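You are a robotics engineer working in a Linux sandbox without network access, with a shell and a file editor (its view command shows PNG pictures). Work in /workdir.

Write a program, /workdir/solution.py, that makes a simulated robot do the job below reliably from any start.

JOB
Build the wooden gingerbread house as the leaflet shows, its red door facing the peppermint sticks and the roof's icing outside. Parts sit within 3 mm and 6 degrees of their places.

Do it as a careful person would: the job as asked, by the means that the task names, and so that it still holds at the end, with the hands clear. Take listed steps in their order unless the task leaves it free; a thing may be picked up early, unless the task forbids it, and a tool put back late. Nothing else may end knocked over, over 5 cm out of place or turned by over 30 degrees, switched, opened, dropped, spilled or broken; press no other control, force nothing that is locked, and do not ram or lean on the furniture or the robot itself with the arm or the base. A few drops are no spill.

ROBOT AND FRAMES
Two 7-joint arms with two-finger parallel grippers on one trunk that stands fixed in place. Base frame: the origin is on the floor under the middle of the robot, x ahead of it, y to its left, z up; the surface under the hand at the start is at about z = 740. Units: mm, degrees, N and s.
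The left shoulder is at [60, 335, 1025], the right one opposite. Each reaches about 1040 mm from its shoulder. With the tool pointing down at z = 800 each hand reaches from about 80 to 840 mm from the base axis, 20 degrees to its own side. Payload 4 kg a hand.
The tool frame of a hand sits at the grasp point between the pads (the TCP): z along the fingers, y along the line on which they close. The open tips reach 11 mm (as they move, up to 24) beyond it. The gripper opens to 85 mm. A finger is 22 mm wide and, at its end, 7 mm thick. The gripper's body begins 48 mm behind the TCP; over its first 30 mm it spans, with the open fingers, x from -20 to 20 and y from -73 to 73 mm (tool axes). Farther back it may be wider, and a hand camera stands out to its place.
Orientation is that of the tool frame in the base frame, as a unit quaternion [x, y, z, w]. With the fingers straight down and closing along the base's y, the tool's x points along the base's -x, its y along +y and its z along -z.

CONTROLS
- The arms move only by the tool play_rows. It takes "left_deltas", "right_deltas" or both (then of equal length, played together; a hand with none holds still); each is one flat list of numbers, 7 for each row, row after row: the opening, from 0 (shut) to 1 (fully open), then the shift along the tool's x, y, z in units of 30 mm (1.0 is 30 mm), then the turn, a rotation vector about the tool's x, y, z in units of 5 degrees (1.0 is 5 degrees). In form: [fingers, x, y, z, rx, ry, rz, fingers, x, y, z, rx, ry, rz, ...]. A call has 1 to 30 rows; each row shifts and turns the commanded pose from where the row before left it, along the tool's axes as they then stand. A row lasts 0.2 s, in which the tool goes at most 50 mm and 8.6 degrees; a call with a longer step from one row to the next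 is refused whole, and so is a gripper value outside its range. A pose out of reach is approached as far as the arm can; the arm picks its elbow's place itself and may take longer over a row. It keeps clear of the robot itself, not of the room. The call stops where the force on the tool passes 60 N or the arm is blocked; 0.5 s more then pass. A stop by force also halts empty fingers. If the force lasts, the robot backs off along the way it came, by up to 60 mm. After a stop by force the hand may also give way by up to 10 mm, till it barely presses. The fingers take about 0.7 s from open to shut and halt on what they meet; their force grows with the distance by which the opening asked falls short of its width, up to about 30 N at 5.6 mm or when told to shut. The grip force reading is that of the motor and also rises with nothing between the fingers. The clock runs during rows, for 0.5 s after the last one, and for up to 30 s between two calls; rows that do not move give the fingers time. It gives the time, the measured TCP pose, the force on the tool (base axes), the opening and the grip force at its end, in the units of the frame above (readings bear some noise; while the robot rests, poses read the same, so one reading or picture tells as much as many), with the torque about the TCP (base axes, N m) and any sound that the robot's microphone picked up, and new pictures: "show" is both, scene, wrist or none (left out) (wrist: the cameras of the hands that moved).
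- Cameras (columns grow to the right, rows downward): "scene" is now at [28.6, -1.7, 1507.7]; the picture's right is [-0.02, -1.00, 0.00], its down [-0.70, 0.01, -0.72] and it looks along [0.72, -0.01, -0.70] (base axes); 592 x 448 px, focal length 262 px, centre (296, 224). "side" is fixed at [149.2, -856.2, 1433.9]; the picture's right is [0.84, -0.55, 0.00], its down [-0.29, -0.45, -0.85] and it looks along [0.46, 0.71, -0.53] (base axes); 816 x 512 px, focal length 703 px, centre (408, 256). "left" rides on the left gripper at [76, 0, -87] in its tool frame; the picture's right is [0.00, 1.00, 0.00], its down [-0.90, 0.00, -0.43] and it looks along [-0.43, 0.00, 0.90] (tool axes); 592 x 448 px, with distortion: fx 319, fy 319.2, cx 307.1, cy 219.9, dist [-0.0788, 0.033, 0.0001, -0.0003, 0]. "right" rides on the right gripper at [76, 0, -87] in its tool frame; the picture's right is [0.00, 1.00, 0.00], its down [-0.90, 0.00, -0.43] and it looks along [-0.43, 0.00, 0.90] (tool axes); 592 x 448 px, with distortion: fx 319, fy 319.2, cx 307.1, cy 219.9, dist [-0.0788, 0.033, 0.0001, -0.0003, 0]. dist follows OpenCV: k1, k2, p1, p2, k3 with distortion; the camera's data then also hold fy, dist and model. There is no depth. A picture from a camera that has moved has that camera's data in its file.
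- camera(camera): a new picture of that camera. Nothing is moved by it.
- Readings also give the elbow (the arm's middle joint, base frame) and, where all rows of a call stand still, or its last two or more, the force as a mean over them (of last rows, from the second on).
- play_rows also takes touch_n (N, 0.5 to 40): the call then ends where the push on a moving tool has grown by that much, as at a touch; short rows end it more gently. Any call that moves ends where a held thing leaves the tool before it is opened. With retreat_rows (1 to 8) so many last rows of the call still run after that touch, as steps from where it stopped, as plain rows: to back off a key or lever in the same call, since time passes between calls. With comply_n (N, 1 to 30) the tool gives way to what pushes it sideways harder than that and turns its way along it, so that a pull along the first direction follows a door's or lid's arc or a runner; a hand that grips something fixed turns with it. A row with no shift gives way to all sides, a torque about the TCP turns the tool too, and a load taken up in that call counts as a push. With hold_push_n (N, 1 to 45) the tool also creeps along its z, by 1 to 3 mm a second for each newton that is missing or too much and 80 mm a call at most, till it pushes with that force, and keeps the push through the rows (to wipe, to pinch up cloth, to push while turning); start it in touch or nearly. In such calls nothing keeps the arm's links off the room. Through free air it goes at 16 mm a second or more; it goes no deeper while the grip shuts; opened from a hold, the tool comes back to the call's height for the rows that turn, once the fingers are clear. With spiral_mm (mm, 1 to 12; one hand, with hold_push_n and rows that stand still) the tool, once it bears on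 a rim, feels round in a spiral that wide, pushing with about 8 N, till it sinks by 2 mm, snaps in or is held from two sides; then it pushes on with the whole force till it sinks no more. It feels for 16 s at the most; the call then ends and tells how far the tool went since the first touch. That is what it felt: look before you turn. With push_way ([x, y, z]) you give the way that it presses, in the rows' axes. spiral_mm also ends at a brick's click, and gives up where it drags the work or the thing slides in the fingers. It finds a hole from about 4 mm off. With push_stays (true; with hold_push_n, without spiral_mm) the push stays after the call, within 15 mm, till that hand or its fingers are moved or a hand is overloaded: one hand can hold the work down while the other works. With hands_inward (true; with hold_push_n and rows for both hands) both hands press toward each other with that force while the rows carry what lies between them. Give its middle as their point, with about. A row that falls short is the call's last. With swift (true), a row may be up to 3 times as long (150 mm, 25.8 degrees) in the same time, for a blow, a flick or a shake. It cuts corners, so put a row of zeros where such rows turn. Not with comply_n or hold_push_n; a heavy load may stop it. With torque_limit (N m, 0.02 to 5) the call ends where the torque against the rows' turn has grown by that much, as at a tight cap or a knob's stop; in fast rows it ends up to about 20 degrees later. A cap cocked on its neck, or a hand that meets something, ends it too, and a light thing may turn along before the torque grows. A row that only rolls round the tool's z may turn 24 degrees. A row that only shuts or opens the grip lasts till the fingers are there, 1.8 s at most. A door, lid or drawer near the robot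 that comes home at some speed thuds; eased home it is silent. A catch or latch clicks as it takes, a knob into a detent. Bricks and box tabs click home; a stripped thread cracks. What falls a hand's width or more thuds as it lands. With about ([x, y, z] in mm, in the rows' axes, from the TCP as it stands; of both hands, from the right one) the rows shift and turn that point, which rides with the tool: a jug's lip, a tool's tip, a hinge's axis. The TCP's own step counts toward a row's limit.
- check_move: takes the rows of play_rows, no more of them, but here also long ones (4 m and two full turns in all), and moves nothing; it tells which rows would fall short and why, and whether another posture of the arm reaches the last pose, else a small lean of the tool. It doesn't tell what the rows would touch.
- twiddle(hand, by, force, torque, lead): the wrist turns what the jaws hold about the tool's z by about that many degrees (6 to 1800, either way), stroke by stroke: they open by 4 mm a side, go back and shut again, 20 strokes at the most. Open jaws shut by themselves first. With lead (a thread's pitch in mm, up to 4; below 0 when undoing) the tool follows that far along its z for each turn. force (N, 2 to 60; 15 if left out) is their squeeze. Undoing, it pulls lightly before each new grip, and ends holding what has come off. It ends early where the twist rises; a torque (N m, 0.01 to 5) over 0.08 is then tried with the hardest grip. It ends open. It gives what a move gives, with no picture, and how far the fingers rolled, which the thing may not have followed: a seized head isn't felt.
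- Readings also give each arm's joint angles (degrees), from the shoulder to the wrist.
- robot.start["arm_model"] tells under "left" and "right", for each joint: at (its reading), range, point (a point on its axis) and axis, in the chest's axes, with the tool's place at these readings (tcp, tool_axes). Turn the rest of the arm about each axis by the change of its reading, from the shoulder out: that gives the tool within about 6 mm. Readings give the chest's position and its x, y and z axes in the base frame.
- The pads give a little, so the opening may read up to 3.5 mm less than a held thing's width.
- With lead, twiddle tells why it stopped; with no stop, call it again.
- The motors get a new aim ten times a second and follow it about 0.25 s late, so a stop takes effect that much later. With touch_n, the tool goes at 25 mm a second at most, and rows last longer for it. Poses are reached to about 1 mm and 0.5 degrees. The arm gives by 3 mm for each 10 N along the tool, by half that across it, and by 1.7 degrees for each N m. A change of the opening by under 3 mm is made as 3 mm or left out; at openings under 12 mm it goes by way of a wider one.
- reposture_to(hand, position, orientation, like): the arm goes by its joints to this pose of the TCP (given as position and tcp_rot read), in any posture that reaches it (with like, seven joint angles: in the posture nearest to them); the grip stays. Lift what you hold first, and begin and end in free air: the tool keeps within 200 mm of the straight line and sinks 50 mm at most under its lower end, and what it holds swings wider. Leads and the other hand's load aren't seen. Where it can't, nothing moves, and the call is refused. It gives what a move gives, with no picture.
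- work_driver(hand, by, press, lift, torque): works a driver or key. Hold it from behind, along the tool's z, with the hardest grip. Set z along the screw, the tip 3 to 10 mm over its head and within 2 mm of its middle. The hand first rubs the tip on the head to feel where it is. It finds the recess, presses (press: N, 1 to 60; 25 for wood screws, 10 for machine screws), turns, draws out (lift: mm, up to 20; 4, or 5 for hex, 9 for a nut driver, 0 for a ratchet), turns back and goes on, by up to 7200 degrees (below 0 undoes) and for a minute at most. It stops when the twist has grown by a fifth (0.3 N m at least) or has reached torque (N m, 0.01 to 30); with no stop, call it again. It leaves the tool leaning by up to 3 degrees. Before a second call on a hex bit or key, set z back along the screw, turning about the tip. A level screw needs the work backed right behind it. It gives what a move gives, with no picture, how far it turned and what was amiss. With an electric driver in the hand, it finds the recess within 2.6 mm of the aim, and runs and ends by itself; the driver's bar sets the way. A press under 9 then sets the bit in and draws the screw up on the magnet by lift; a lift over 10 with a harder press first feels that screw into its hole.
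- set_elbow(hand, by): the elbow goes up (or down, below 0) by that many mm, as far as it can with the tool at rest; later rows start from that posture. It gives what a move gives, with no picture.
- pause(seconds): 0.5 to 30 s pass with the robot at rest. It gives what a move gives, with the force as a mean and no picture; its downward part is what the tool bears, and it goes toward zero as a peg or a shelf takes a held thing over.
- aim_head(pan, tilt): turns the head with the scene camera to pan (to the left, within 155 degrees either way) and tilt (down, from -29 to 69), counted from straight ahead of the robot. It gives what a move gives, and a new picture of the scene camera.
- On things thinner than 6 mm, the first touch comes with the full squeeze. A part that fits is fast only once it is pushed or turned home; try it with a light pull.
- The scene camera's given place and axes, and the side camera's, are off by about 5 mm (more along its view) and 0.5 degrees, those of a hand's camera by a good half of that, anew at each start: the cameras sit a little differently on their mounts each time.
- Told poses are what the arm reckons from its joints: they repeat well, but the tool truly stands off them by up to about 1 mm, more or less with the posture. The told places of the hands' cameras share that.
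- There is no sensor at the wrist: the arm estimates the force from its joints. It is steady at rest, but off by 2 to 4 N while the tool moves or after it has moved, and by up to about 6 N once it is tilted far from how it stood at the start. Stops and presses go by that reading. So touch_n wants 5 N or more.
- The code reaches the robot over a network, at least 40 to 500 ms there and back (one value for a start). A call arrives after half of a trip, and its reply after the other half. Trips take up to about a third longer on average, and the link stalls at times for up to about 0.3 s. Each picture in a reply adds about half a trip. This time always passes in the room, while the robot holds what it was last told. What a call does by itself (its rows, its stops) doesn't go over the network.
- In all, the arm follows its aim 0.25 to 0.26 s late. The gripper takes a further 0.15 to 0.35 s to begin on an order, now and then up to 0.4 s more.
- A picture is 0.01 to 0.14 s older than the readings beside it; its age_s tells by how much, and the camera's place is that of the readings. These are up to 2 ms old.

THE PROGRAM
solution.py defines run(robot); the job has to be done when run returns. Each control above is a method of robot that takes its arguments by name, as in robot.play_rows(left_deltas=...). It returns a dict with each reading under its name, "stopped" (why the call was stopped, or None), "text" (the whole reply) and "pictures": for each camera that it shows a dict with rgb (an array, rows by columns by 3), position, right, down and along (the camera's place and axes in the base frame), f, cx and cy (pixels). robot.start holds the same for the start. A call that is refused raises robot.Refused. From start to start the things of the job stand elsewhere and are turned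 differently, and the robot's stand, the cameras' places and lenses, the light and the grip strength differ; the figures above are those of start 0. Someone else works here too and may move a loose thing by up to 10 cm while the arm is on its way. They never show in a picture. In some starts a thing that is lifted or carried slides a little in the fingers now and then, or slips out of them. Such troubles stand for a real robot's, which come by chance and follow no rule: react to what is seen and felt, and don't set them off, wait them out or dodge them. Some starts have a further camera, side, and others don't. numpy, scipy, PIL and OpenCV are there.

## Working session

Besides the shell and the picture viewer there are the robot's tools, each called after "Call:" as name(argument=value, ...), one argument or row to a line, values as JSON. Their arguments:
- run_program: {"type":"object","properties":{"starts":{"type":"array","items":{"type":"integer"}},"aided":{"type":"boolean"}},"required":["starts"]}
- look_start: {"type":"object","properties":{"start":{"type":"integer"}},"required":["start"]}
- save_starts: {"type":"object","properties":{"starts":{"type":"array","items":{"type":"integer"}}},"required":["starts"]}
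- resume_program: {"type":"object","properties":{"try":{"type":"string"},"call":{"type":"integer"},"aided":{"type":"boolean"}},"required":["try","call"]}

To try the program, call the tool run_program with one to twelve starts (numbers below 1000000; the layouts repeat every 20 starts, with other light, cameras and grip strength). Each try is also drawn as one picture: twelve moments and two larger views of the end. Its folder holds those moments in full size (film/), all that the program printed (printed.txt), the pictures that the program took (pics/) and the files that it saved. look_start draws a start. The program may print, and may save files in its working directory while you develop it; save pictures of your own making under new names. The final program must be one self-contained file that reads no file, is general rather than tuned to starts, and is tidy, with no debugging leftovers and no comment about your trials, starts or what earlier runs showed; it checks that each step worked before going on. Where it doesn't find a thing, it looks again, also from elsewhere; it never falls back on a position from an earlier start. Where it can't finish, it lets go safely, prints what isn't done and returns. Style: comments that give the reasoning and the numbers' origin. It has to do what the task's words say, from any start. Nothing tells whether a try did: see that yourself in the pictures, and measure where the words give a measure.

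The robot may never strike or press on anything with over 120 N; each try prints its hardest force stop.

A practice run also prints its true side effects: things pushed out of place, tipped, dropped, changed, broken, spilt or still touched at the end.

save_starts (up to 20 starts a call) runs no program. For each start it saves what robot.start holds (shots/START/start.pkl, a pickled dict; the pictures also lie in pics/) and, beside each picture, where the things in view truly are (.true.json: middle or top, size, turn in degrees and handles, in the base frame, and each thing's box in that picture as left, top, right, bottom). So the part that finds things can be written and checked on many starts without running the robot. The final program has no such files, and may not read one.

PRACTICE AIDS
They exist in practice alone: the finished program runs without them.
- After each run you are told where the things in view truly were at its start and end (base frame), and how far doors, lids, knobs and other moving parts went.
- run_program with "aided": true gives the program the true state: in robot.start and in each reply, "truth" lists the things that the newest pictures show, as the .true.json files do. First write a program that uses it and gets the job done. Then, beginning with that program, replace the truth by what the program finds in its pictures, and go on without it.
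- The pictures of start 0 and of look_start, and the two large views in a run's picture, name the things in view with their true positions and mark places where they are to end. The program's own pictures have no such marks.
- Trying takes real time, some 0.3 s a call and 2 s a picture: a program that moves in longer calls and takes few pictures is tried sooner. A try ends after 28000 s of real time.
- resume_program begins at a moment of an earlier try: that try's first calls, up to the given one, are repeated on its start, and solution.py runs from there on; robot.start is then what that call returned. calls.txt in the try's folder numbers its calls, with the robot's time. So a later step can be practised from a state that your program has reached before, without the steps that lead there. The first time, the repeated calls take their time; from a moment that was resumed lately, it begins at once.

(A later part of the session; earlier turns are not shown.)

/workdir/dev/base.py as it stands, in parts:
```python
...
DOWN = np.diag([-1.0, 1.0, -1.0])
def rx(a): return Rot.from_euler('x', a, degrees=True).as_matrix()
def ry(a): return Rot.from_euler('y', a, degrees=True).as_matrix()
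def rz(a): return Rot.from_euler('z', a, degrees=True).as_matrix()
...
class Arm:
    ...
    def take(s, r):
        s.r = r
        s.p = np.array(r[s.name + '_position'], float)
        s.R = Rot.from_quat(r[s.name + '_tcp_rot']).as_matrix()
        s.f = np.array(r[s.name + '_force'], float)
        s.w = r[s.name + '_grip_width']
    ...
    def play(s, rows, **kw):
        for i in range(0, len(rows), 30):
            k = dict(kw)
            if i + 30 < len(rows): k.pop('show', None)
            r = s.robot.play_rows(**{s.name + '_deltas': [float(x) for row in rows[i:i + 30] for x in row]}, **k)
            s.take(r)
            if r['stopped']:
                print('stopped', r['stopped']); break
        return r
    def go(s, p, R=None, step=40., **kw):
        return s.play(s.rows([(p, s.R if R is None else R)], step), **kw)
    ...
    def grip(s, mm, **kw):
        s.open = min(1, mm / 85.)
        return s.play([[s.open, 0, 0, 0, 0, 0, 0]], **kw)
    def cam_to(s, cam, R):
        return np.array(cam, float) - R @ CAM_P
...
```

View /workdir/v/a.png

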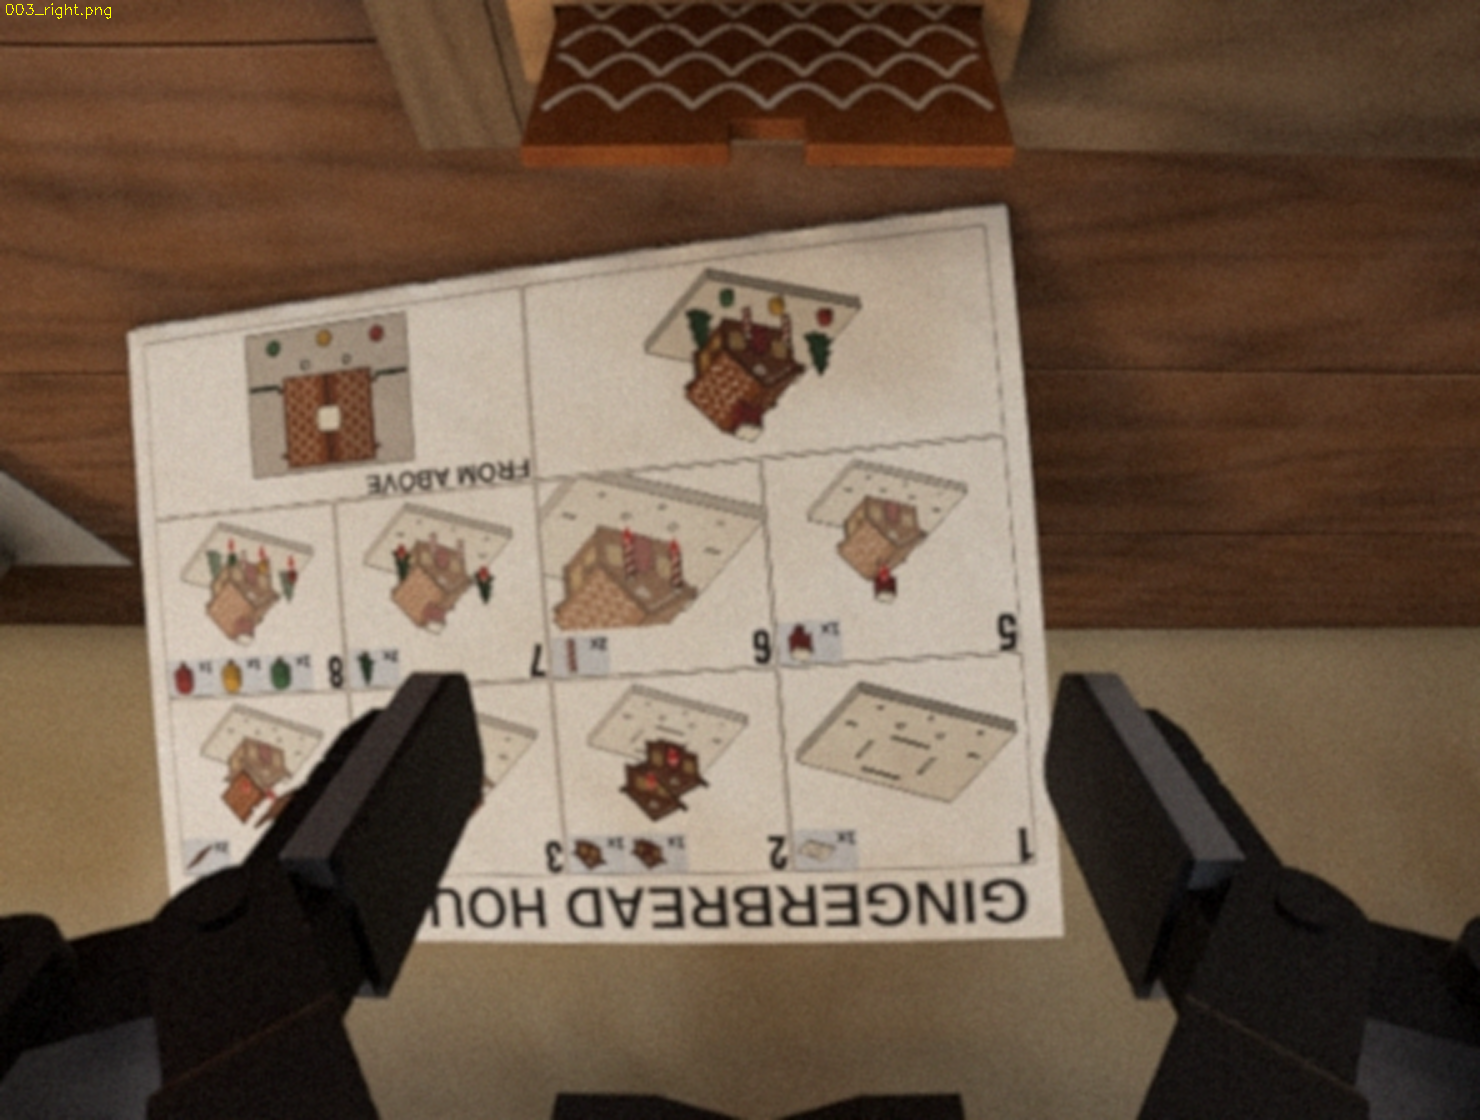

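View /workdir/v/b.png

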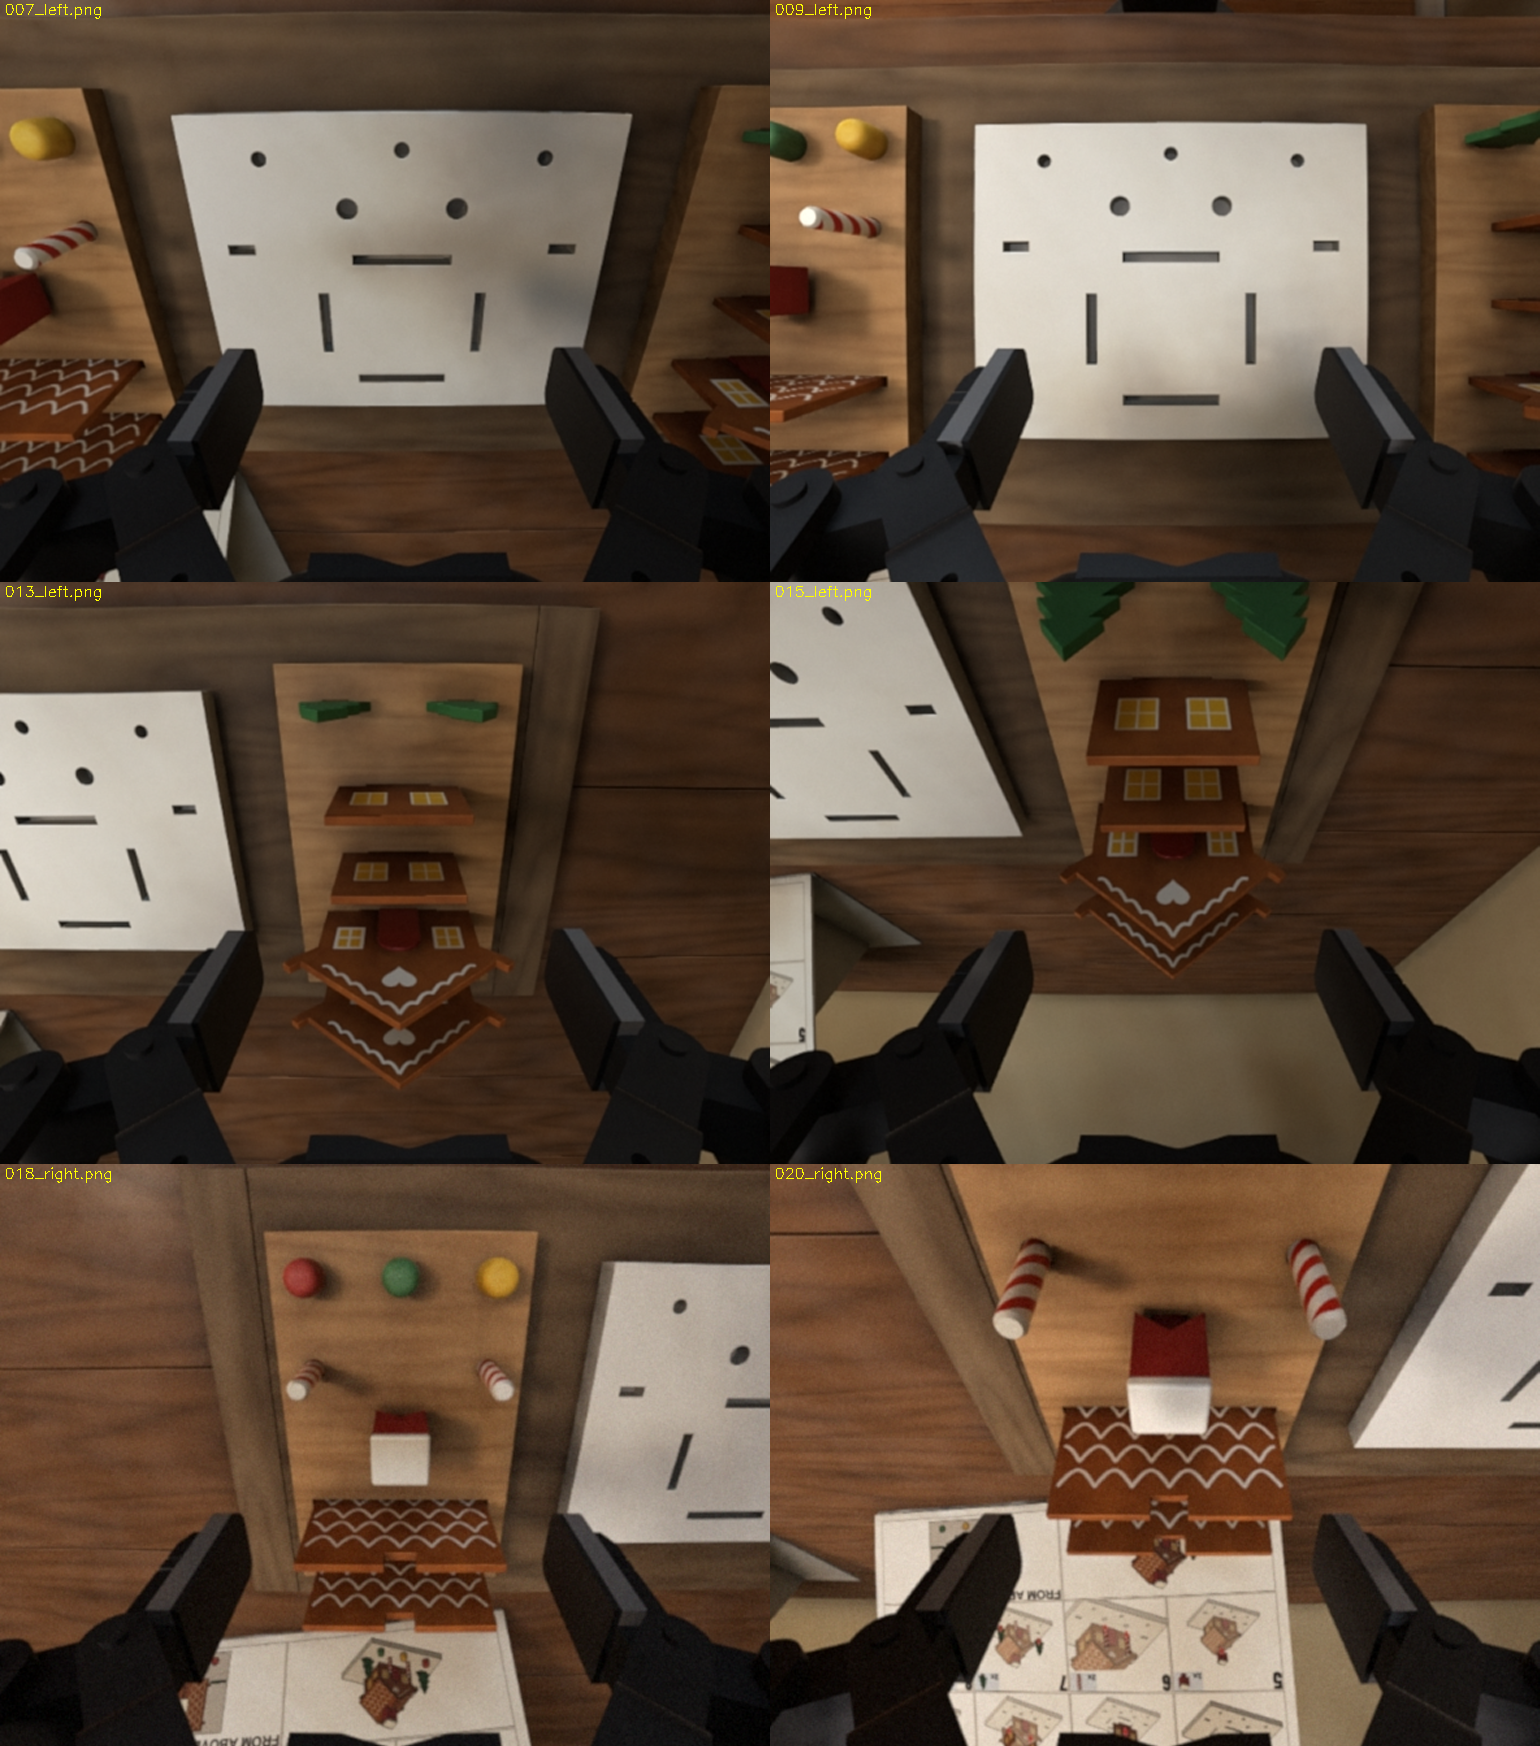

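```bash
cd /workdir/dev; cat > vis.py <<'EOF'
import numpy as np, cv2, json
def load(f):
    d=json.load(open(f.replace('.png','.json')))
    d['rgb']=cv2.imread(f)[:,:,::-1].copy()
    for k in ('position','right','down','along'): d[k]=np.array(d[k],float)
    return d
def proj(c,P):
    P=np.asarray(P,float)-c['position']
    x=P@c['right'];y=P@c['down'];z=P@c['along']
    x=x/z;y=y/z
    if 'dist' in c:
        k1,k2,p1,p2,k3=c['dist']; r2=x*x+y*y; s=1+r2*(k1+r2*(k2+r2*k3))
        x,y=x*s+2*p1*x*y+p2*(r2+2*x*x), y*s+p1*(r2+2*y*y)+2*p2*x*y
    return np.stack([c['f']*x+c['cx'],c.get('fy',c['f'])*y+c['cy']],-1)
def rect(c,o,u,v,ur,vr,res=6,grid=10,gain=1.0):
    us=np.arange(ur[0],ur[1],1/res);vs=np.arange(vr[0],vr[1],1/res)
    U,V=np.meshgrid(us,vs)
    P=np.array(o,float)+U[...,None]*np.array(u,float)+V[...,None]*np.array(v,float)
    q=proj(c,P).astype(np.float32)
    im=cv2.remap(c['rgb'][:,:,::-1],q[...,0],q[...,1],cv2.INTER_CUBIC)
    im=np.clip(im*gain,0,255).astype(np.uint8)
    if grid:
        ov=im.copy()
        for a in np.arange(np.ceil(ur[0]/grid)*grid,ur[1],grid):
            x=int(round((a-ur[0])*res)); cv2.line(ov,(x,0),(x,im.shape[0]),(255,255,0),1); cv2.putText(im,str(int(a)),(x+2,12),0,0.4,(0,255,255),1); cv2.putText(ov,str(int(a)),(x+2,12),0,0.4,(0,255,255),1)
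        for a in np.arange(np.ceil(vr[0]/grid)*grid,vr[1],grid):
            y=int(round((a-vr[0])*res)); cv2.line(ov,(0,y),(im.shape[1],y),(255,255,0),1); cv2.putText(im,str(int(a)),(2,y-2),0,0.4,(0,255,255),1); cv2.putText(ov,str(int(a)),(2,y-2),0,0.4,(0,255,255),1)
        im=cv2.addWeighted(im,0.7,ov,0.3,0)
    return im
EOF
python3 -c "
from vis import *
c=load('../runs/002_start0/pics/009_left.png')
cv2.imwrite('../v/a.png',rect(c,[499,0,774],[0,1,0],[1,0,0],[-135,135],[-110,110],5))
"
```

```text
(no output)
```

View /workdir/v/a.png

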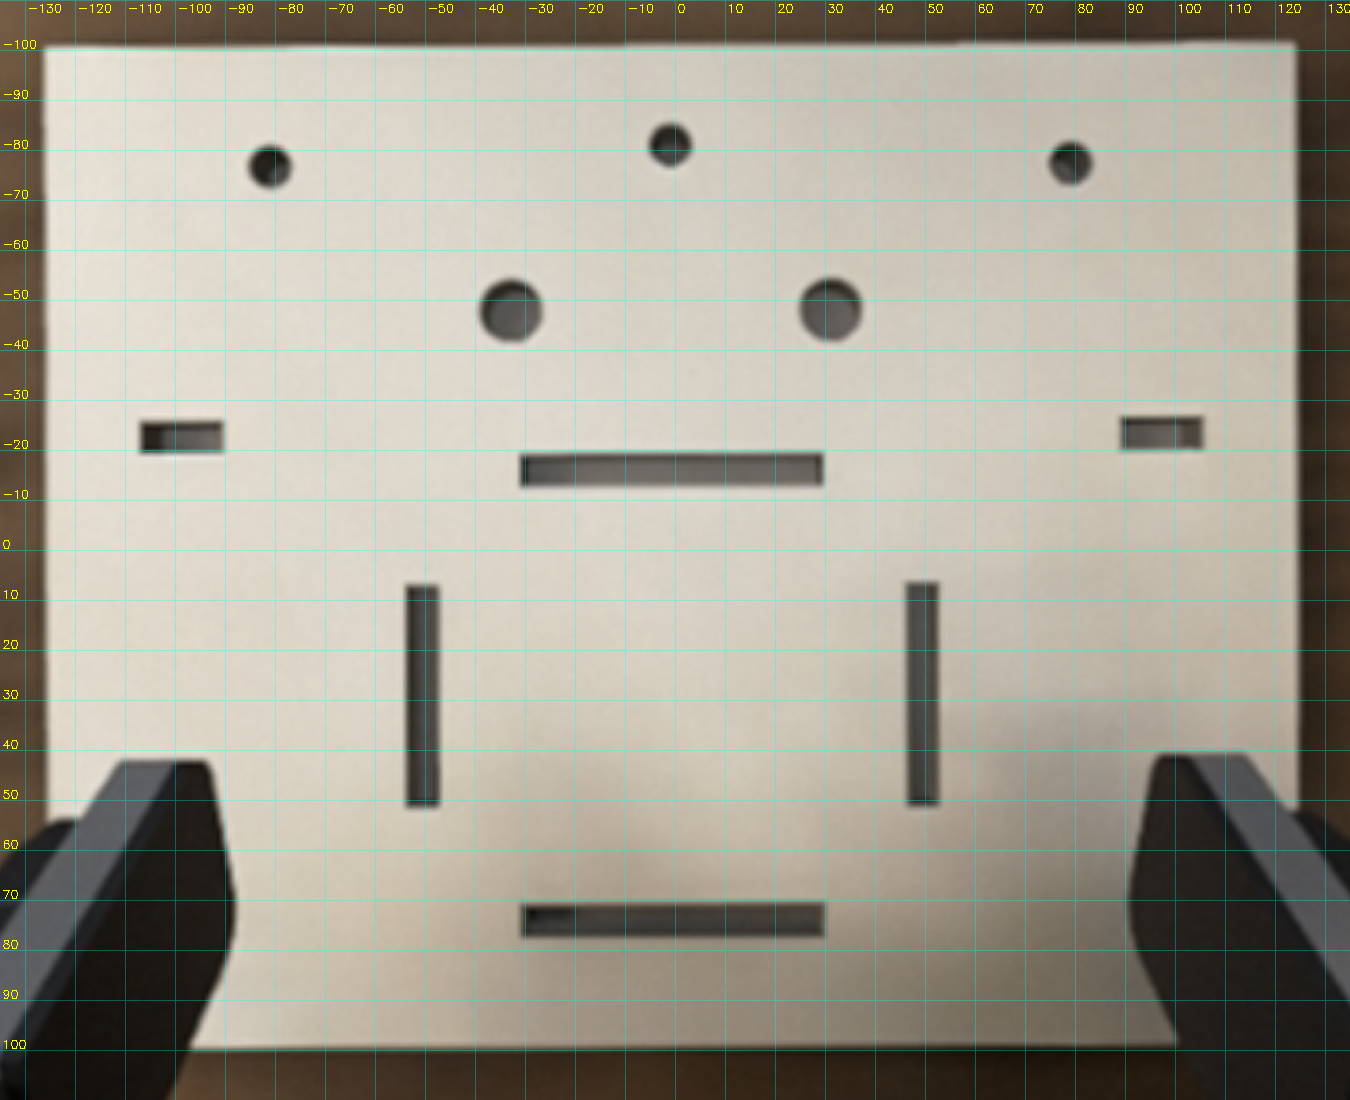

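```bash
cd /workdir/dev; cat > e2.py <<'EOF'
def run(robot):
    L, R = Arm(robot, 'left'), Arm(robot, 'right')
    log = []
    def snap(cam, tag):
        r = robot.camera(camera=cam)
        log.append(dict(tag=tag, cam=cam, pic=r['pictures'][cam], L=(L.p, L.R, L.w), R=(R.p, R.R, R.w), truth=r.get('truth')))
        print(len(log) - 1, tag, cam, L.p, L.w, R.p, R.w)
    Y = lambda a: rz(a) @ DOWN
    Q = rz(90) @ ry(-60) @ DOWN
    rows = R.rows([(R.cam_to([480, -90, 960], Q), Q)])
    print(robot.check_move(right_deltas=[float(x) for r in rows for x in r][:210])['text'])
    R.go(R.cam_to([480, -90, 960], Q), Q); print(R.r['text'])
    for name, x, y, top, dz in [('door', 563.5, 250, 890, 20), ('win', 614, 250, 890, 20), ('wall', 464, 250, 838, 8), ('tree', 409, 290, 844, 15)]:
        L.open = 30 / 85
        L.go([x, y, 1000], Y(-90))
        L.go([x, y, top + 40], Y(-90))
        L.go([x, y, top - dz], Y(-90), step=15)
        snap('left', name + ' open')
        L.grip(0); print(L.r['text'])
        p0 = L.p.copy()
        snap('left', name + ' shut')
        L.go(p0 + [0, 0, 20], Y(-90), step=5); print(L.r['text'])
        L.go([x, y, 1040], Y(-90))
        h = 960 + (top - 760) / 2 - dz
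        L.go([480, 90 if top > 850 else 60, h], Y(0))
        snap('right', name + ' a'); snap('left', name + ' held')
        L.go(L.p, Y(-90)); snap('right', name + ' edge')
        L.go(L.p, Y(-179)); snap('right', name + ' b')
        L.go([x, y, 1040], Y(-90))
        L.go(p0 + [0, 0, 18], Y(-90))
        L.go(p0 + [0, 0, 16], Y(-90))
        L.go(p0, Y(-90), touch_n=8); print(L.r['text'])
        L.grip(30)
        L.go([x, y, 1000], Y(-90))
    pickle.dump(log, open('log.pkl', 'wb'))
EOF
cat base.py e2.py > ../solution.py
```

```text
(no output)
```

Call:
run_program(
  starts=[0],
  aided=true,
)

```text
start 0: the program ran to its end; ended at 88 s after 86 calls; force stops 0; side effects: none; picture: runs/003_start0/film.png
truly, at the start (base frame, mm): door gable middle [562.0, 250.0, 825.0], turned -90.0 degrees; window gable middle [614.0, 250.0, 825.0], turned -90.0 degrees; side wall panel middle [514.0, 250.0, 799.0], turned -90.0 degrees; side wall panel middle [464.0, 250.0, 799.0], turned -90.0 degrees; roof panel middle [617.0, -250.0, 801.0], turned -90.0 degrees; roof panel middle [567.0, -250.0, 801.0], turned -90.0 degrees; chimney middle [504.0, -250.0, 792.0], turned -90.0 degrees; fir tree middle [409.0, 290.0, 802.0], turned -90.0 degrees; fir tree middle [409.0, 210.0, 802.0], turned -90.0 degrees; peppermint stick middle [464.0, -195.0, 790.0], turned -90.0 degrees; peppermint stick middle [464.0, -305.0, 790.0], turned -90.0 degrees; red gumdrop middle [409.0, -305.0, 777.0], turned -90.0 degrees; yellow gumdrop middle [409.0, -195.0, 777.0], turned -90.0 degrees; green gumdrop middle [409.0, -250.0, 777.0], turned -90.0 degrees; slotted block middle [509.0, -250.0, 763.0], turned -90.0 degrees; slotted block middle [509.0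, 250.0, 763.0], turned -90.0 degrees
truly, at the end (base frame, mm): door gable middle [562.0, 250.0, 825.0], turned -90.0 degrees; window gable middle [614.0, 250.0, 825.0], turned -90.0 degrees; side wall panel middle [514.0, 250.0, 799.0], turned -90.0 degrees; side wall panel middle [464.0, 250.0, 799.0], turned -90.0 degrees; roof panel middle [617.0, -250.0, 801.0], turned -90.0 degrees; roof panel middle [567.0, -250.0, 801.0], turned -90.0 degrees; chimney middle [504.0, -250.0, 792.0], turned -90.0 degrees; fir tree middle [409.0, 290.0, 802.0], turned -90.0 degrees; fir tree middle [409.0, 210.0, 802.0], turned -90.0 degrees; peppermint stick middle [464.0, -195.0, 790.0], turned -90.0 degrees; peppermint stick middle [464.0, -305.0, 790.0], turned -90.0 degrees; red gumdrop middle [409.0, -305.0, 777.0], turned -90.0 degrees; yellow gumdrop middle [409.0, -195.0, 777.0], turned -90.0 degrees; green gumdrop middle [409.0, -250.0, 777.0], turned -90.0 degrees; slotted block middle [509.0, 250.0, 763.0], turned -90.0 degrees; snow base middle [499.0, 0.0, 764.0], turned -90.0 degrees
 angles: [-20.2, 100.3, -129.9, 108.8, 87.5, 75.3, 175.3]
right_elbow: [444.0, -488.0, 954.1]
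left joints allow a turn about the tool's z of: [0.0, -360.0]
chest position: [0.0, 0.1, 1024.9]
chest axes: [[1.0, 0.0, 0.0], [0.0, 1.0, 0.0], [0.0, 0.0, 1.0]]
head pan, tilt: [-1.2, 44.1]
19 tree shut left [417.9 248.7 890.5] 0.0 [479.8  -1.1 990. ] 85.3
time_s: 72.2
left_position: [416.8, 248.7, 895.1]
left_tcp_rot: [0.697, 0.717, 0.005, 0.002]
left_force: [0.2, -0.7, -0.4]
left_ft_torque: [0.12, 0.12, 0.01]
left_grip_width: 0.0
left_grasp_force: 24.5
left_joint angles: [-25.4, 86.6, -121.8, 113.7, 73.3, 117.5, 175.2]
left_elbow: [433.1, 524.0, 1055.0]
left hand out of reach, approached as far as the arm can: row 2 (row 2: joint 6, 7 at its end (1 is at the shoulder); short by 5.0 mm and 1.0 degrees)
right_position: [479.4, -1.2, 990.4]
right_tcp_rot: [-0.575, 0.672, 0.331, 0.33]
right_force: [0.7, 0.4, -3.5]
right_ft_torque: [0.4, 0.18, 0.05]
right_grip_width: 85.3
right_grasp_force: 0.1
right_joint angles: [-20.3, 100.3, -129.9, 108.8, 87.5, 75.3, 175.3]
right_elbow: [444.0, -488.0, 954.1]
left joints allow a turn about the tool's z of: [0.0, -360.0]
chest position: [0.0, 0.1, 1024.9]
chest axes: [[1.0, 0.0, 0.0], [0.0, 1.0, 0.0], [0.0, 0.0, 1.0]]
head pan, tilt: [-1.2, 44.1]
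20 tree a right [480.9  59.4 987.4] 0.0 [479.8  -1.1 990. ] 85.3
21 tree held left [480.9  59.4 987.4] 0.0 [479.8  -1.1 990. ] 85.3
22 tree edge right [478.1  59.8 986.5] 0.0 [479.8  -1.1 990. ] 85.3
23 tree b right [477.2  59.7 986.8] 0.0 [479.8  -1.1 990. ] 85.3
time_s: 85.7
left_position: [417.1, 237.6, 909.2]
left_tcp_rot: [0.7, 0.714, 0.005, 0.002]
left_force: [1.8, 0.8, 0.6]
left_ft_torque: [-0.12, 0.26, 0.16]
left_grip_width: 0.0
left_grasp_force: 24.5
left_joint angles: [-23.8, 84.6, -122.1, 111.9, 72.0, 117.4, 174.9]
left_elbow: [436.9, 511.9, 1070.0]
left hand out of reach, approached as far as the arm can: row 1 (row 1: joint 6, 7 at its end (1 is at the shoulder); short by 22.0 mm and 1.0 degrees)
right_position: [479.4, -1.2, 990.4]
right_tcp_rot: [-0.575, 0.672, 0.33, 0.33]
right_force: [1.2, 1.4, -3.7]
right_ft_torque: [0.42, 0.11, 0.08]
right_grip_width: 85.3
right_grasp_force: 0.1
right_joint angles: [-20.3, 100.3, -129.9, 108.8, 87.5, 75.3, 175.4]
right_elbow: [444.2, -489.1, 954.1]
left joints allow a turn about the tool's z of: [0.0, -360.0]
chest position: [0.0, 0.1, 1024.9]
chest axes: [[1.0, 0.0, 0.0], [0.0, 1.0, 0.0], [0.0, 0.0, 1.0]]
head pan, tilt: [-1.2, 44.1]
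```

```bash
cd /workdir; ls runs/003_start0 runs/003_start0/pics; grep -v -E "^(chest|head|right_f|right_g|left_ft|right_e)" runs/003_start0/printed.txt | head -90
```

```text
runs/003_start0:
calls.txt
film
film.png
log.pkl
pics
printed.txt
solution.py

runs/003_start0/pics:
000_left.json
000_left.png
000_right.json
000_right.png
000_scene.json
000_scene.png
000_side.json
000_side.png
007_left.json
007_left.png
009_left.json
009_left.png
014_right.json
014_right.png
015_left.json
015_left.png
018_right.json
018_right.png
020_right.json
020_right.png
031_left.json
031_left.png
034_left.json
034_left.png
038_right.json
038_right.png
039_left.json
039_left.png
042_right.json
042_right.png
044_right.json
044_right.png
056_left.json
056_left.png
058_left.json
058_left.png
063_right.json
063_right.png
064_left.json
064_left.png
067_right.json
067_right.png
069_right.json
069_right.png
081_left.json
081_left.png
083_left.json
083_left.png
088_right.json
088_right.png
089_left.json
089_left.png
091_right.json
091_right.png
093_right.json
093_right.png
right hand would fall short: row 13, 14 (row 13: joint 7 at its end (1 is at the shoulder); short by 4.0 mm and 1.0 degrees; another posture of the arm reaches the last pose)
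time_s: 3.7
left_position: [438.3, 138.6, 1077.6]
left_tcp_rot: [0.0, 1.0, 0.0, 0.0]
left_force: [0.7, 1.6, -0.1]
left_grip_width: 85.3
left_grasp_force: 0.0
left_joint angles: [0.3, 19.4, -38.0, 81.4, 11.9, 83.2, 141.9]
left_elbow: [195.9, 335.9, 1422.8]
right_position: [479.8, -1.1, 990.0]
right_tcp_rot: [-0.575, 0.671, 0.333, 0.33]
right_joint angles: [-20.2, 100.8, -130.2, 108.8, 87.6, 75.4, 175.6]
right hand out of reach, approached as far as the arm can: row 13 (row 13: joint 7 at its end (1 is at the shoulder); short by 4.0 mm and 1.0 degrees)
right joints allow a turn about the tool's z of: [360.0, 0.0]
0 door open left [ 524.9  217.5 1011.8] 30.0 [479.8  -1.1 990. ] 85.3
time_s: 9.9
left_position: [524.9, 217.6, 1011.9]
left_tcp_rot: [0.534, 0.846, 0.002, 0.006]
left_force: [0.5, 0.4, -0.4]
left_mean force: [0.54, 0.48, -0.37]
left_grip_width: 0.0
left_grasp_force: 23.3
left_joint angles: [-19.8, 70.6, -116.2, 80.6, 73.7, 117.2, 175.3]
left_elbow: [427.1, 478.2, 1170.0]
right_position: [479.4, -1.1, 990.4]
right_tcp_rot: [-0.575, 0.672, 0.331, 0.33]
right_mean force: [1.24, 0.85, -3.79]
right_joint angles: [-20.2, 100.4, -130.0, 108.8, 87.6, 75.4, 175.3]
left joints allow a turn about the tool's z of: [0.0, -360.0]
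1 door shut left [ 524.9  217.6 1011.9] 0.0 [479.8  -1.1 990. ] 85.3
time_s: 11.0
left_position: [523.6, 217.7, 1011.5]
left_tcp_rot: [0.537, 0.843, 0.002, 0.006]
left_force: [1.0, 0.0, -0.1]
left_grip_width: 0.0
left_grasp_force: 23.4
left_joint angles: [-19.9, 70.6, -116.3, 80.9, 73.5, 117.2, 175.5]
left_elbow: [426.1, 478.0, 1170.1]
left hand out of reach, approached as far as the arm can: row 1 (row 1: joint 6, 7 at its end (1 is at the shoulder); short by 4.0 mm and 5.0 degrees)
right_position: [479.4, -1.1, 990.4]
right_tcp_rot: [-0.575, 0.672, 0.331, 0.33]
right_joint angles: [-20.2, 100.4, -130.0, 108.8, 87.6, 75.4, 175.3]
left joints allow a turn about the tool's z of: [0.0, -360.0]
2 door a right [ 478.9   89.2 1004.9] 0.0 [479.8  -1.1 990. ] 85.3
3 door held left [ 478.9   89.2 1004.9] 0.0 [479.8  -1.1 990. ] 85.3
4 door edge right [ 476.8   89.4 1004.8] 0.0 [479.8  -1.1 990. ] 85.3
5 door b right [ 476.8   89.6 1003.6] 0.0 [479.8  -1.1 990. ] 85.3
time_s: 22.7
left_position: [476.5, 98.9, 1004.2]
left_tcp_rot: [0.649, 0.761, 0.002, 0.006]
left_force: [1.2, 0.1, 0.7]
left_grip_width: 0.0
left_grasp_force: 23.4
left_joint angles: [-4.6, 71.4, -116.1, 81.9, 73.9, 117.0, 175.5]
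left_elbow: [454.9, 376.0, 1163.9]
left hand out of reach, approached as far as the arm can: row 1 (row 1: joint 6, 7 at its end (1 is at the shoulder); short by 30.0 mm and 2.0 degrees)
right_position: [479.4, -1.1, 990.4]
right_tcp_rot: [-0.575, 0.672, 0.331, 0.33]
right_joint angles: [-20.2, 100.4, -130.0, 108.8, 87.6, 75.4, 175.3]
left joints allow a turn about the tool's z of: [0.0, -360.0]
6 win open left [480.8 109.7 997.2] 30.0 [479.8  -1.1 990. ] 85.3
time_s: 29.4
left_position: [480.7, 109.6, 997.3]
left_tcp_rot: [0.647, 0.763, 0.003, 0.01]
left_force: [1.3, -0.2, -0.3]
left_mean force: [1.31, -0.23, -0.35]
left_grip_width: 0.0
left_grasp_force: 24.3
left_joint angles: [-6.0, 73.0, -117.5, 83.6, 75.2, 117.5, 175.4]
left_elbow: [457.0, 387.1, 1153.0]
right_position: [479.4, -1.1, 990.4]
right_tcp_rot: [-0.575, 0.672, 0.331, 0.33]
right_mean force: [1.42, 0.96, -4.06]
right_joint angles: [-20.2, 100.4, -130.0, 108.8, 87.6, 75.4, 175.3]
left joints allow a turn about the tool's z of: [0.0, -360.0]
7 win shut left [480.7 109.6 997.3] 0.0 [479.8  -1.1 990. ] 85.3
time_s: 30.5
left_position: [479.7, 109.6, 997.2]
left_tcp_rot: [0.647, 0.763, 0.002, 0.01]
left_force: [1.2, -0.5, -0.6]
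left_grip_width: 0.0
left_grasp_force: 24.2
left_joint angles: [-6.0, 73.0, -117.5, 83.8, 75.1, 117.4, 175.2]
left_elbow: [457.0, 387.1, 1153.0]
left hand out of reach, approached as far as the arm can: row 1 (row 1: joint 6, 7 at its end (1 is at the shoulder); short by 5.0 mm and 2.0 degrees)
right_position: [479.4, -1.1, 990.4]
right_tcp_rot: [-0.575, 0.672, 0.331, 0.33]
right_joint angles: [-20.2, 100.4, -130.0, 108.8, 87.6, 75.4, 175.3]
left joints allow a turn about the tool's z of: [0.0, -360.0]
8 win a right [ 479.9   90.4 1004.9] 0.0 [479.8  -1.1 990. ] 85.3
```

```bash
cd /workdir/dev; python3 - <<'EOF'
s=open('base.py').read()
s=s.replace("""            if r['stopped']:
                print('stopped', r['stopped']); break
""","""            if 'out of reach' in r['text']:
                print(r['text']); raise RuntimeError('reach')
            if r['stopped']:
                print('stopped', r['stopped']); break
""")
s+='''
    def brief(s, tag=''):
        r = s.r
        print(tag, s.name, 't', r['time_s'], 'p', s.p, 'f', s.f, 'w', s.w, 'gf', r[s.name + '_grasp_force'], 'q', r[s.name + '_joint angles'], r['stopped'] or '')
Y = lambda a: rz(a) @ DOWN
'''
open('base.py','w').write(s)
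EOF
cat > e2.py <<'EOF'
def run(robot):
    L, R = Arm(robot, 'left'), Arm(robot, 'right')
    log = []
    def snap(cam, tag):
        r = robot.camera(camera=cam)
        log.append(dict(tag=tag, cam=cam, pic=r['pictures'][cam], L=(L.p, L.R, L.w), R=(R.p, R.R, R.w), truth=r.get('truth')))
        print(len(log) - 1, tag, cam, L.p, L.w, R.p, R.w)
        pickle.dump(log, open('log.pkl', 'wb'))
    Q = rx(70) @ Y(-90)
    C = np.array([480, 20, 950.])
    al = Q @ np.array([-0.43, 0, 0.903])
    R.go(R.cam_to(C - 230 * al, Q), Q); R.brief()
    for name, x, y, top, dz in [('door', 563.5, 250, 890, 20), ('win', 614, 250, 890, 20), ('wall', 464, 250, 838, 8), ('tree', 409, 290, 844, 15)]:
        L.open = 30 / 85
        L.go([x, y, 1000], Y(90))
        L.go([x, y, top + 40], Y(90))
        L.go([x, y, top - dz], Y(90), step=15)
        snap('left', name + ' open')
        L.grip(0); L.brief('grip')
        p0 = L.p.copy()
        snap('left', name + ' shut')
        L.go(p0 + [0, 0, 20], Y(90), step=5); L.brief('lift')
        L.go([x, y, 1040], Y(90))
        h = (top - 760) / 2 - dz
        T = rx(-45)
        L.go(C + T @ [0, 0, h + 10], T @ Y(0)); L.brief()
        snap('right', name + ' a'); snap('left', name + ' held')
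        L.go(L.p, T @ Y(90)); snap('right', name + ' edge')
        L.go(L.p, T @ Y(180)); snap('right', name + ' b')
        L.go([x, y, 1040], Y(90))
        L.go(p0 + [0, 0, 18], Y(90))
        L.go(p0 + [0, 0, 16], Y(90)); L.brief('over')
        L.go(p0, Y(90), touch_n=8); L.brief('in')
        L.grip(30)
        L.go([x, y, 1000], Y(90))
EOF
cat base.py e2.py > ../solution.py
```

```text
(no output)
```

Call:
run_program(
  starts=[0],
  aided=true,
)

```text
start 0: the program ran to its end; ended at 127 s after 85 calls; force stops 0; side effects: none; picture: runs/004_start0/film.png
truly, at the start (base frame, mm): door gable middle [562.0, 250.0, 825.0], turned -90.0 degrees; window gable middle [614.0, 250.0, 825.0], turned -90.0 degrees; side wall panel middle [514.0, 250.0, 799.0], turned -90.0 degrees; side wall panel middle [464.0, 250.0, 799.0], turned -90.0 degrees; roof panel middle [617.0, -250.0, 801.0], turned -90.0 degrees; roof panel middle [567.0, -250.0, 801.0], turned -90.0 degrees; chimney middle [504.0, -250.0, 792.0], turned -90.0 degrees; fir tree middle [409.0, 290.0, 802.0], turned -90.0 degrees; fir tree middle [409.0, 210.0, 802.0], turned -90.0 degrees; peppermint stick middle [464.0, -195.0, 790.0], turned -90.0 degrees; peppermint stick middle [464.0, -305.0, 790.0], turned -90.0 degrees; red gumdrop middle [409.0, -305.0, 777.0], turned -90.0 degrees; yellow gumdrop middle [409.0, -195.0, 777.0], turned -90.0 degrees; green gumdrop middle [409.0, -250.0, 777.0], turned -90.0 degrees; slotted block middle [509.0, -250.0, 763.0], turned -90.0 degrees; slotted block middle [509.0, 250.0, 763.0], turned -90.0 degrees
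truly, at the end (base frame, mm): door gable middle [562.0, 250.0, 825.0], turned -90.0 degrees; window gable middle [614.0, 250.0, 825.0], turned -90.0 degrees; side wall panel middle [514.0, 250.0, 799.0], turned -90.0 degrees; side wall panel middle [464.0, 250.0, 799.0], turned -90.0 degrees; roof panel middle [617.0, -250.0, 801.0], turned -90.0 degrees; roof panel middle [567.0, -250.0, 801.0], turned -90.0 degrees; chimney middle [504.0, -250.0, 792.0], turned -90.0 degrees; fir tree middle [409.0, 290.0, 802.0], turned -90.0 degrees; fir tree middle [409.0, 210.0, 802.0], turned -90.0 degrees; peppermint stick middle [464.0, -195.0, 790.0], turned -90.0 degrees; peppermint stick middle [464.0, -305.0, 790.0], turned -90.0 degrees; red gumdrop middle [409.0, -305.0, 777.0], turned -90.0 degrees; yellow gumdrop middle [409.0, -195.0, 777.0], turned -90.0 degrees; green gumdrop middle [409.0, -250.0, 777.0], turned -90.0 degrees; slotted block middle [509.0, 250.0, 763.0], turned -90.0 degrees; snow base middle [499.0, 0.0, 764.0], turned -90.0 degrees
 75.0, 18.2, 64.5, 68.6] 
in left t 62.1 p [614.1 249.5 870.7] f [ 1.6 -0.2  0. ] w 6.0 gf 28.7 q [-4.0, 45.4, -23.2, 75.4, 18.5, 63.1, 68.5] 
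12 wall open left [463.9 250.3 830.6] 30.0 [ 480.2  -85.5 1012.9] 85.3
grip left t 72.6 p [463.8 250.5 830.9] f [0.9 0.2 0. ] w 6.0 gf 28.4 q [-5.2, 33.2, -22.8, 110.0, 18.8, 40.4, 61.4] 
13 wall shut left [463.8 250.5 830.9] 6.0 [ 480.2  -85.5 1012.9] 85.3
lift left t 74.3 p [464.3 250.8 850.5] f [ 0.5 -0.4 -0.9] w 6.0 gf 28.9 q [-6.2, 31.2, -24.0, 108.8, 17.5, 43.6, 62.5] 
 left t 79.3 p [479.9  49.4 978.6] f [ 1.9  1.6 -2.5] w 6.0 gf 28.6 q [-32.2, 45.2, -67.7, 102.9, -0.7, 37.2, 160.1] 
14 wall a right [479.9  49.4 978.6] 6.0 [ 480.2  -85.5 1012.9] 85.3
15 wall held left [479.9  49.4 978.6] 6.0 [ 480.2  -85.5 1012.9] 85.3
16 wall edge right [479.8  49.2 978.1] 6.0 [ 480.2  -85.5 1012.9] 85.3
17 wall b right [479.5  49.3 978.4] 6.0 [ 480.2  -85.5 1012.9] 85.3
over left t 92.4 p [463.8 250.  847.2] f [ 1.   0.6 -0.5] w 6.0 gf 28.8 q [-6.0, 31.6, -24.1, 108.9, 18.0, 43.3, 61.6] 
stopped stopped in row 1 (left hand): the force on the tool changed by as much as was asked; the commanded pose now lies on the row's line, as far along as the tool got
in left t 93.9 p [463.5 250.9 837.4] f [ 1.7  0.8 -0.2] w 6.0 gf 28.8 q [-5.8, 32.6, -23.5, 109.6, 18.7, 41.6, 61.3] stopped in row 1 (left hand): the force on the tool changed by as much as was asked; the commanded pose now lies on the row's line, as far along as the tool got
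18 tree open left [408.9 290.8 829.3] 30.0 [ 480.2  -85.5 1012.9] 85.3
grip left t 102.5 p [408.9 290.7 829.6] f [ 0.7  0.2 -0.3] w 6.0 gf 28.1 q [-9.6, 27.6, -21.7, 121.4, 18.8, 34.0, 64.4] 
19 tree shut left [408.9 290.7 829.6] 6.0 [ 480.2  -85.5 1012.9] 85.3
lift left t 104.2 p [409.2 290.6 849.8] f [ 0.9  0.5 -1.2] w 6.0 gf 28.3 q [-11.9, 25.2, -23.9, 120.0, 16.4, 37.7, 67.0] 
 left t 109.3 p [480.4  46.2 976.9] f [ 2.  -0.4 -2.1] w 6.0 gf 29.3 q [-31.0, 43.8, -64.7, 103.2, -5.7, 36.4, 164.3] 
20 tree a right [480.4  46.2 976.9] 6.0 [ 480.2  -85.5 1012.9] 85.3
21 tree held left [480.4  46.2 976.9] 6.0 [ 480.2  -85.5 1012.9] 85.3
22 tree edge right [480.   46.1 976.7] 6.0 [ 480.2  -85.5 1012.9] 85.3
23 tree b right [480.2  45.8 976.9] 6.0 [ 480.2  -85.5 1012.9] 85.3
over left t 122.2 p [409.  290.4 844.9] f [ 0.9  0.6 -1.1] w 6.0 gf 28.2 q [-9.8, 25.4, -21.1, 120.5, 14.9, 36.2, 68.6] 
in left t 123.5 p [409.  290.6 829.6] f [2.3 0.9 1.3] w 6.0 gf 28.7 q [-8.2, 27.5, -19.6, 121.0, 16.5, 34.2, 66.9]
```

```bash
cd /workdir; cut -c1-200 runs/004_start0/printed.txt | head -40; cat > dev/logm.py <<'EOF'
import sys,pickle,cv2,numpy as np
log=pickle.load(open(sys.argv[1],'rb')); out=sys.argv[2]; cols=int(sys.argv[3]); sc=float(sys.argv[4])
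idx=[int(a) for a in sys.argv[5:]] or range(len(log))
ims=[]
for i in idx:
    im=np.ascontiguousarray(log[i]['pic']['rgb'][:,:,::-1]); im=(255*(im/255.)**0.8).astype(np.uint8); im=cv2.resize(im,None,fx=sc,fy=sc,interpolation=cv2.INTER_CUBIC if sc>1 else cv2.INTER_AREA)
    cv2.putText(im,f"{i} {log[i]['tag']} {log[i]['cam']}",(4,14),0,0.5,(0,255,255),1); ims.append(im)
h=max(i.shape[0] for i in ims); w=max(i.shape[1] for i in ims)
ims=[cv2.copyMakeBorder(i,0,h-i.shape[0],0,w-i.shape[1],0) for i in ims]
while len(ims)%cols: ims.append(np.zeros_like(ims[0]))
cv2.imwrite(out,np.vstack([np.hstack(ims[r:r+cols]) for r in range(0,len(ims),cols)]))
EOF
python3 dev/logm.py runs/004_start0/log.pkl v/a.png 3 0.9 0 1 2 3 4 5 8 11 13 14 15 17 19 20 21
```

```text
 right t 3.4 p [ 480.2  -85.5 1012.9] f [ 2.1 -0.1 -4.1] w 85.3 gf 0.1 q [-46.6, 58.1, -69.9, 108.0, -27.8, 37.9, 107.2] 
0 door open left [563.4 249.9 869.7] 30.0 [ 480.2  -85.5 1012.9] 85.3
grip left t 11.0 p [563.4 249.6 870. ] f [1.3 0.5 1.2] w 6.0 gf 28.6 q [1.0, 37.7, -13.0, 88.2, 9.8, 54.8, 72.7] 
1 door shut left [563.4 249.6 870. ] 6.0 [ 480.2  -85.5 1012.9] 85.3
lift left t 12.7 p [563.6 250.5 890.6] f [ 0.9  0.5 -0.9] w 6.0 gf 28.2 q [0.6, 36.5, -13.5, 86.2, 9.4, 58.5, 73.7] 
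 left t 17.4 p [481.   59.2 989.2] f [ 2.2  1.4 -3.4] w 6.0 gf 28.2 q [-33.0, 41.9, -65.0, 102.7, -7.2, 38.9, 165.7] 
2 door a right [481.   59.2 989.2] 6.0 [ 480.2  -85.5 1012.9] 85.3
3 door held left [481.   59.2 989.2] 6.0 [ 480.2  -85.5 1012.9] 85.3
4 door edge right [480.8  58.6 988.7] 6.0 [ 480.2  -85.5 1012.9] 85.3
5 door b right [480.6  58.3 988.5] 6.0 [ 480.2  -85.5 1012.9] 85.3
over left t 30.1 p [563.2 249.  885.9] f [ 1.2  0.7 -1.2] w 6.0 gf 28.7 q [-4.3, 38.0, -22.0, 86.5, 15.7, 58.6, 68.4] 
stopped stopped in row 1 (left hand): the force on the tool changed by as much as was asked; the commanded pose now lies on the row's line, as far along as the tool got
in left t 31.5 p [563.9 249.3 876.7] f [1.4 1.3 0.8] w 6.0 gf 28.6 q [-4.2, 38.7, -21.8, 87.1, 16.0, 57.3, 68.2] stopped in row 1 (left hand): the force on the tool changed by as much as was asked; th
6 win open left [613.7 249.6 869.8] 30.0 [ 480.2  -85.5 1012.9] 85.3
grip left t 41.3 p [613.9 249.6 870.3] f [ 1.2 -0.6  0.9] w 6.0 gf 28.4 q [-2.7, 44.8, -20.7, 76.0, 16.7, 62.2, 69.4] 
7 win shut left [613.9 249.6 870.3] 6.0 [ 480.2  -85.5 1012.9] 85.3
lift left t 43.0 p [614.  249.7 890. ] f [ 0.6  1.2 -1.6] w 6.0 gf 28.6 q [-3.3, 43.5, -21.5, 74.6, 16.0, 64.8, 70.6] 
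 left t 47.9 p [480.   58.9 988.3] f [ 2.   0.8 -2.2] w 6.0 gf 28.9 q [-34.9, 45.9, -71.3, 102.5, 3.1, 38.8, 156.4] 
8 win a right [480.   58.9 988.3] 6.0 [ 480.2  -85.5 1012.9] 85.3
9 win held left [480.   58.9 988.3] 6.0 [ 480.2  -85.5 1012.9] 85.3
10 win edge right [479.9  58.  988.1] 6.0 [ 480.2  -85.5 1012.9] 85.3
11 win b right [480.2  58.2 988. ] 6.0 [ 480.2  -85.5 1012.9] 85.3
over left t 60.9 p [613.4 249.2 886.2] f [ 0.6  0.8 -1. ] w 6.0 gf 28.2 q [-4.1, 44.0, -23.6, 75.0, 18.2, 64.5, 68.6] 
in left t 62.1 p [614.1 249.5 870.7] f [ 1.6 -0.2  0. ] w 6.0 gf 28.7 q [-4.0, 45.4, -23.2, 75.4, 18.5, 63.1, 68.5] 
12 wall open left [463.9 250.3 830.6] 30.0 [ 480.2  -85.5 1012.9] 85.3
grip left t 72.6 p [463.8 250.5 830.9] f [0.9 0.2 0. ] w 6.0 gf 28.4 q [-5.2, 33.2, -22.8, 110.0, 18.8, 40.4, 61.4] 
13 wall shut left [463.8 250.5 830.9] 6.0 [ 480.2  -85.5 1012.9] 85.3
lift left t 74.3 p [464.3 250.8 850.5] f [ 0.5 -0.4 -0.9] w 6.0 gf 28.9 q [-6.2, 31.2, -24.0, 108.8, 17.5, 43.6, 62.5] 
 left t 79.3 p [479.9  49.4 978.6] f [ 1.9  1.6 -2.5] w 6.0 gf 28.6 q [-32.2, 45.2, -67.7, 102.9, -0.7, 37.2, 160.1] 
14 wall a right [479.9  49.4 978.6] 6.0 [ 480.2  -85.5 1012.9] 85.3
15 wall held left [479.9  49.4 978.6] 6.0 [ 480.2  -85.5 1012.9] 85.3
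16 wall edge right [479.8  49.2 978.1] 6.0 [ 480.2  -85.5 1012.9] 85.3
17 wall b right [479.5  49.3 978.4] 6.0 [ 480.2  -85.5 1012.9] 85.3
over left t 92.4 p [463.8 250.  847.2] f [ 1.   0.6 -0.5] w 6.0 gf 28.8 q [-6.0, 31.6, -24.1, 108.9, 18.0, 43.3, 61.6] 
stopped stopped in row 1 (left hand): the force on the tool changed by as much as was asked; the commanded pose now lies on the row's line, as far along as the tool got
in left t 93.9 p [463.5 250.9 837.4] f [ 1.7  0.8 -0.2] w 6.0 gf 28.8 q [-5.8, 32.6, -23.5, 109.6, 18.7, 41.6, 61.3] stopped in row 1 (left hand): the force on the tool changed by as much as was asked
18 tree open left [408.9 290.8 829.3] 30.0 [ 480.2  -85.5 1012.9] 85.3
grip left t 102.5 p [408.9 290.7 829.6] f [ 0.7  0.2 -0.3] w 6.0 gf 28.1 q [-9.6, 27.6, -21.7, 121.4, 18.8, 34.0, 64.4] 
19 tree shut left [408.9 290.7 829.6] 6.0 [ 480.2  -85.5 1012.9] 85.3
lift left t 104.2 p [409.2 290.6 849.8] f [ 0.9  0.5 -1.2] w 6.0 gf 28.3 q [-11.9, 25.2, -23.9, 120.0, 16.4, 37.7, 67.0] 
```

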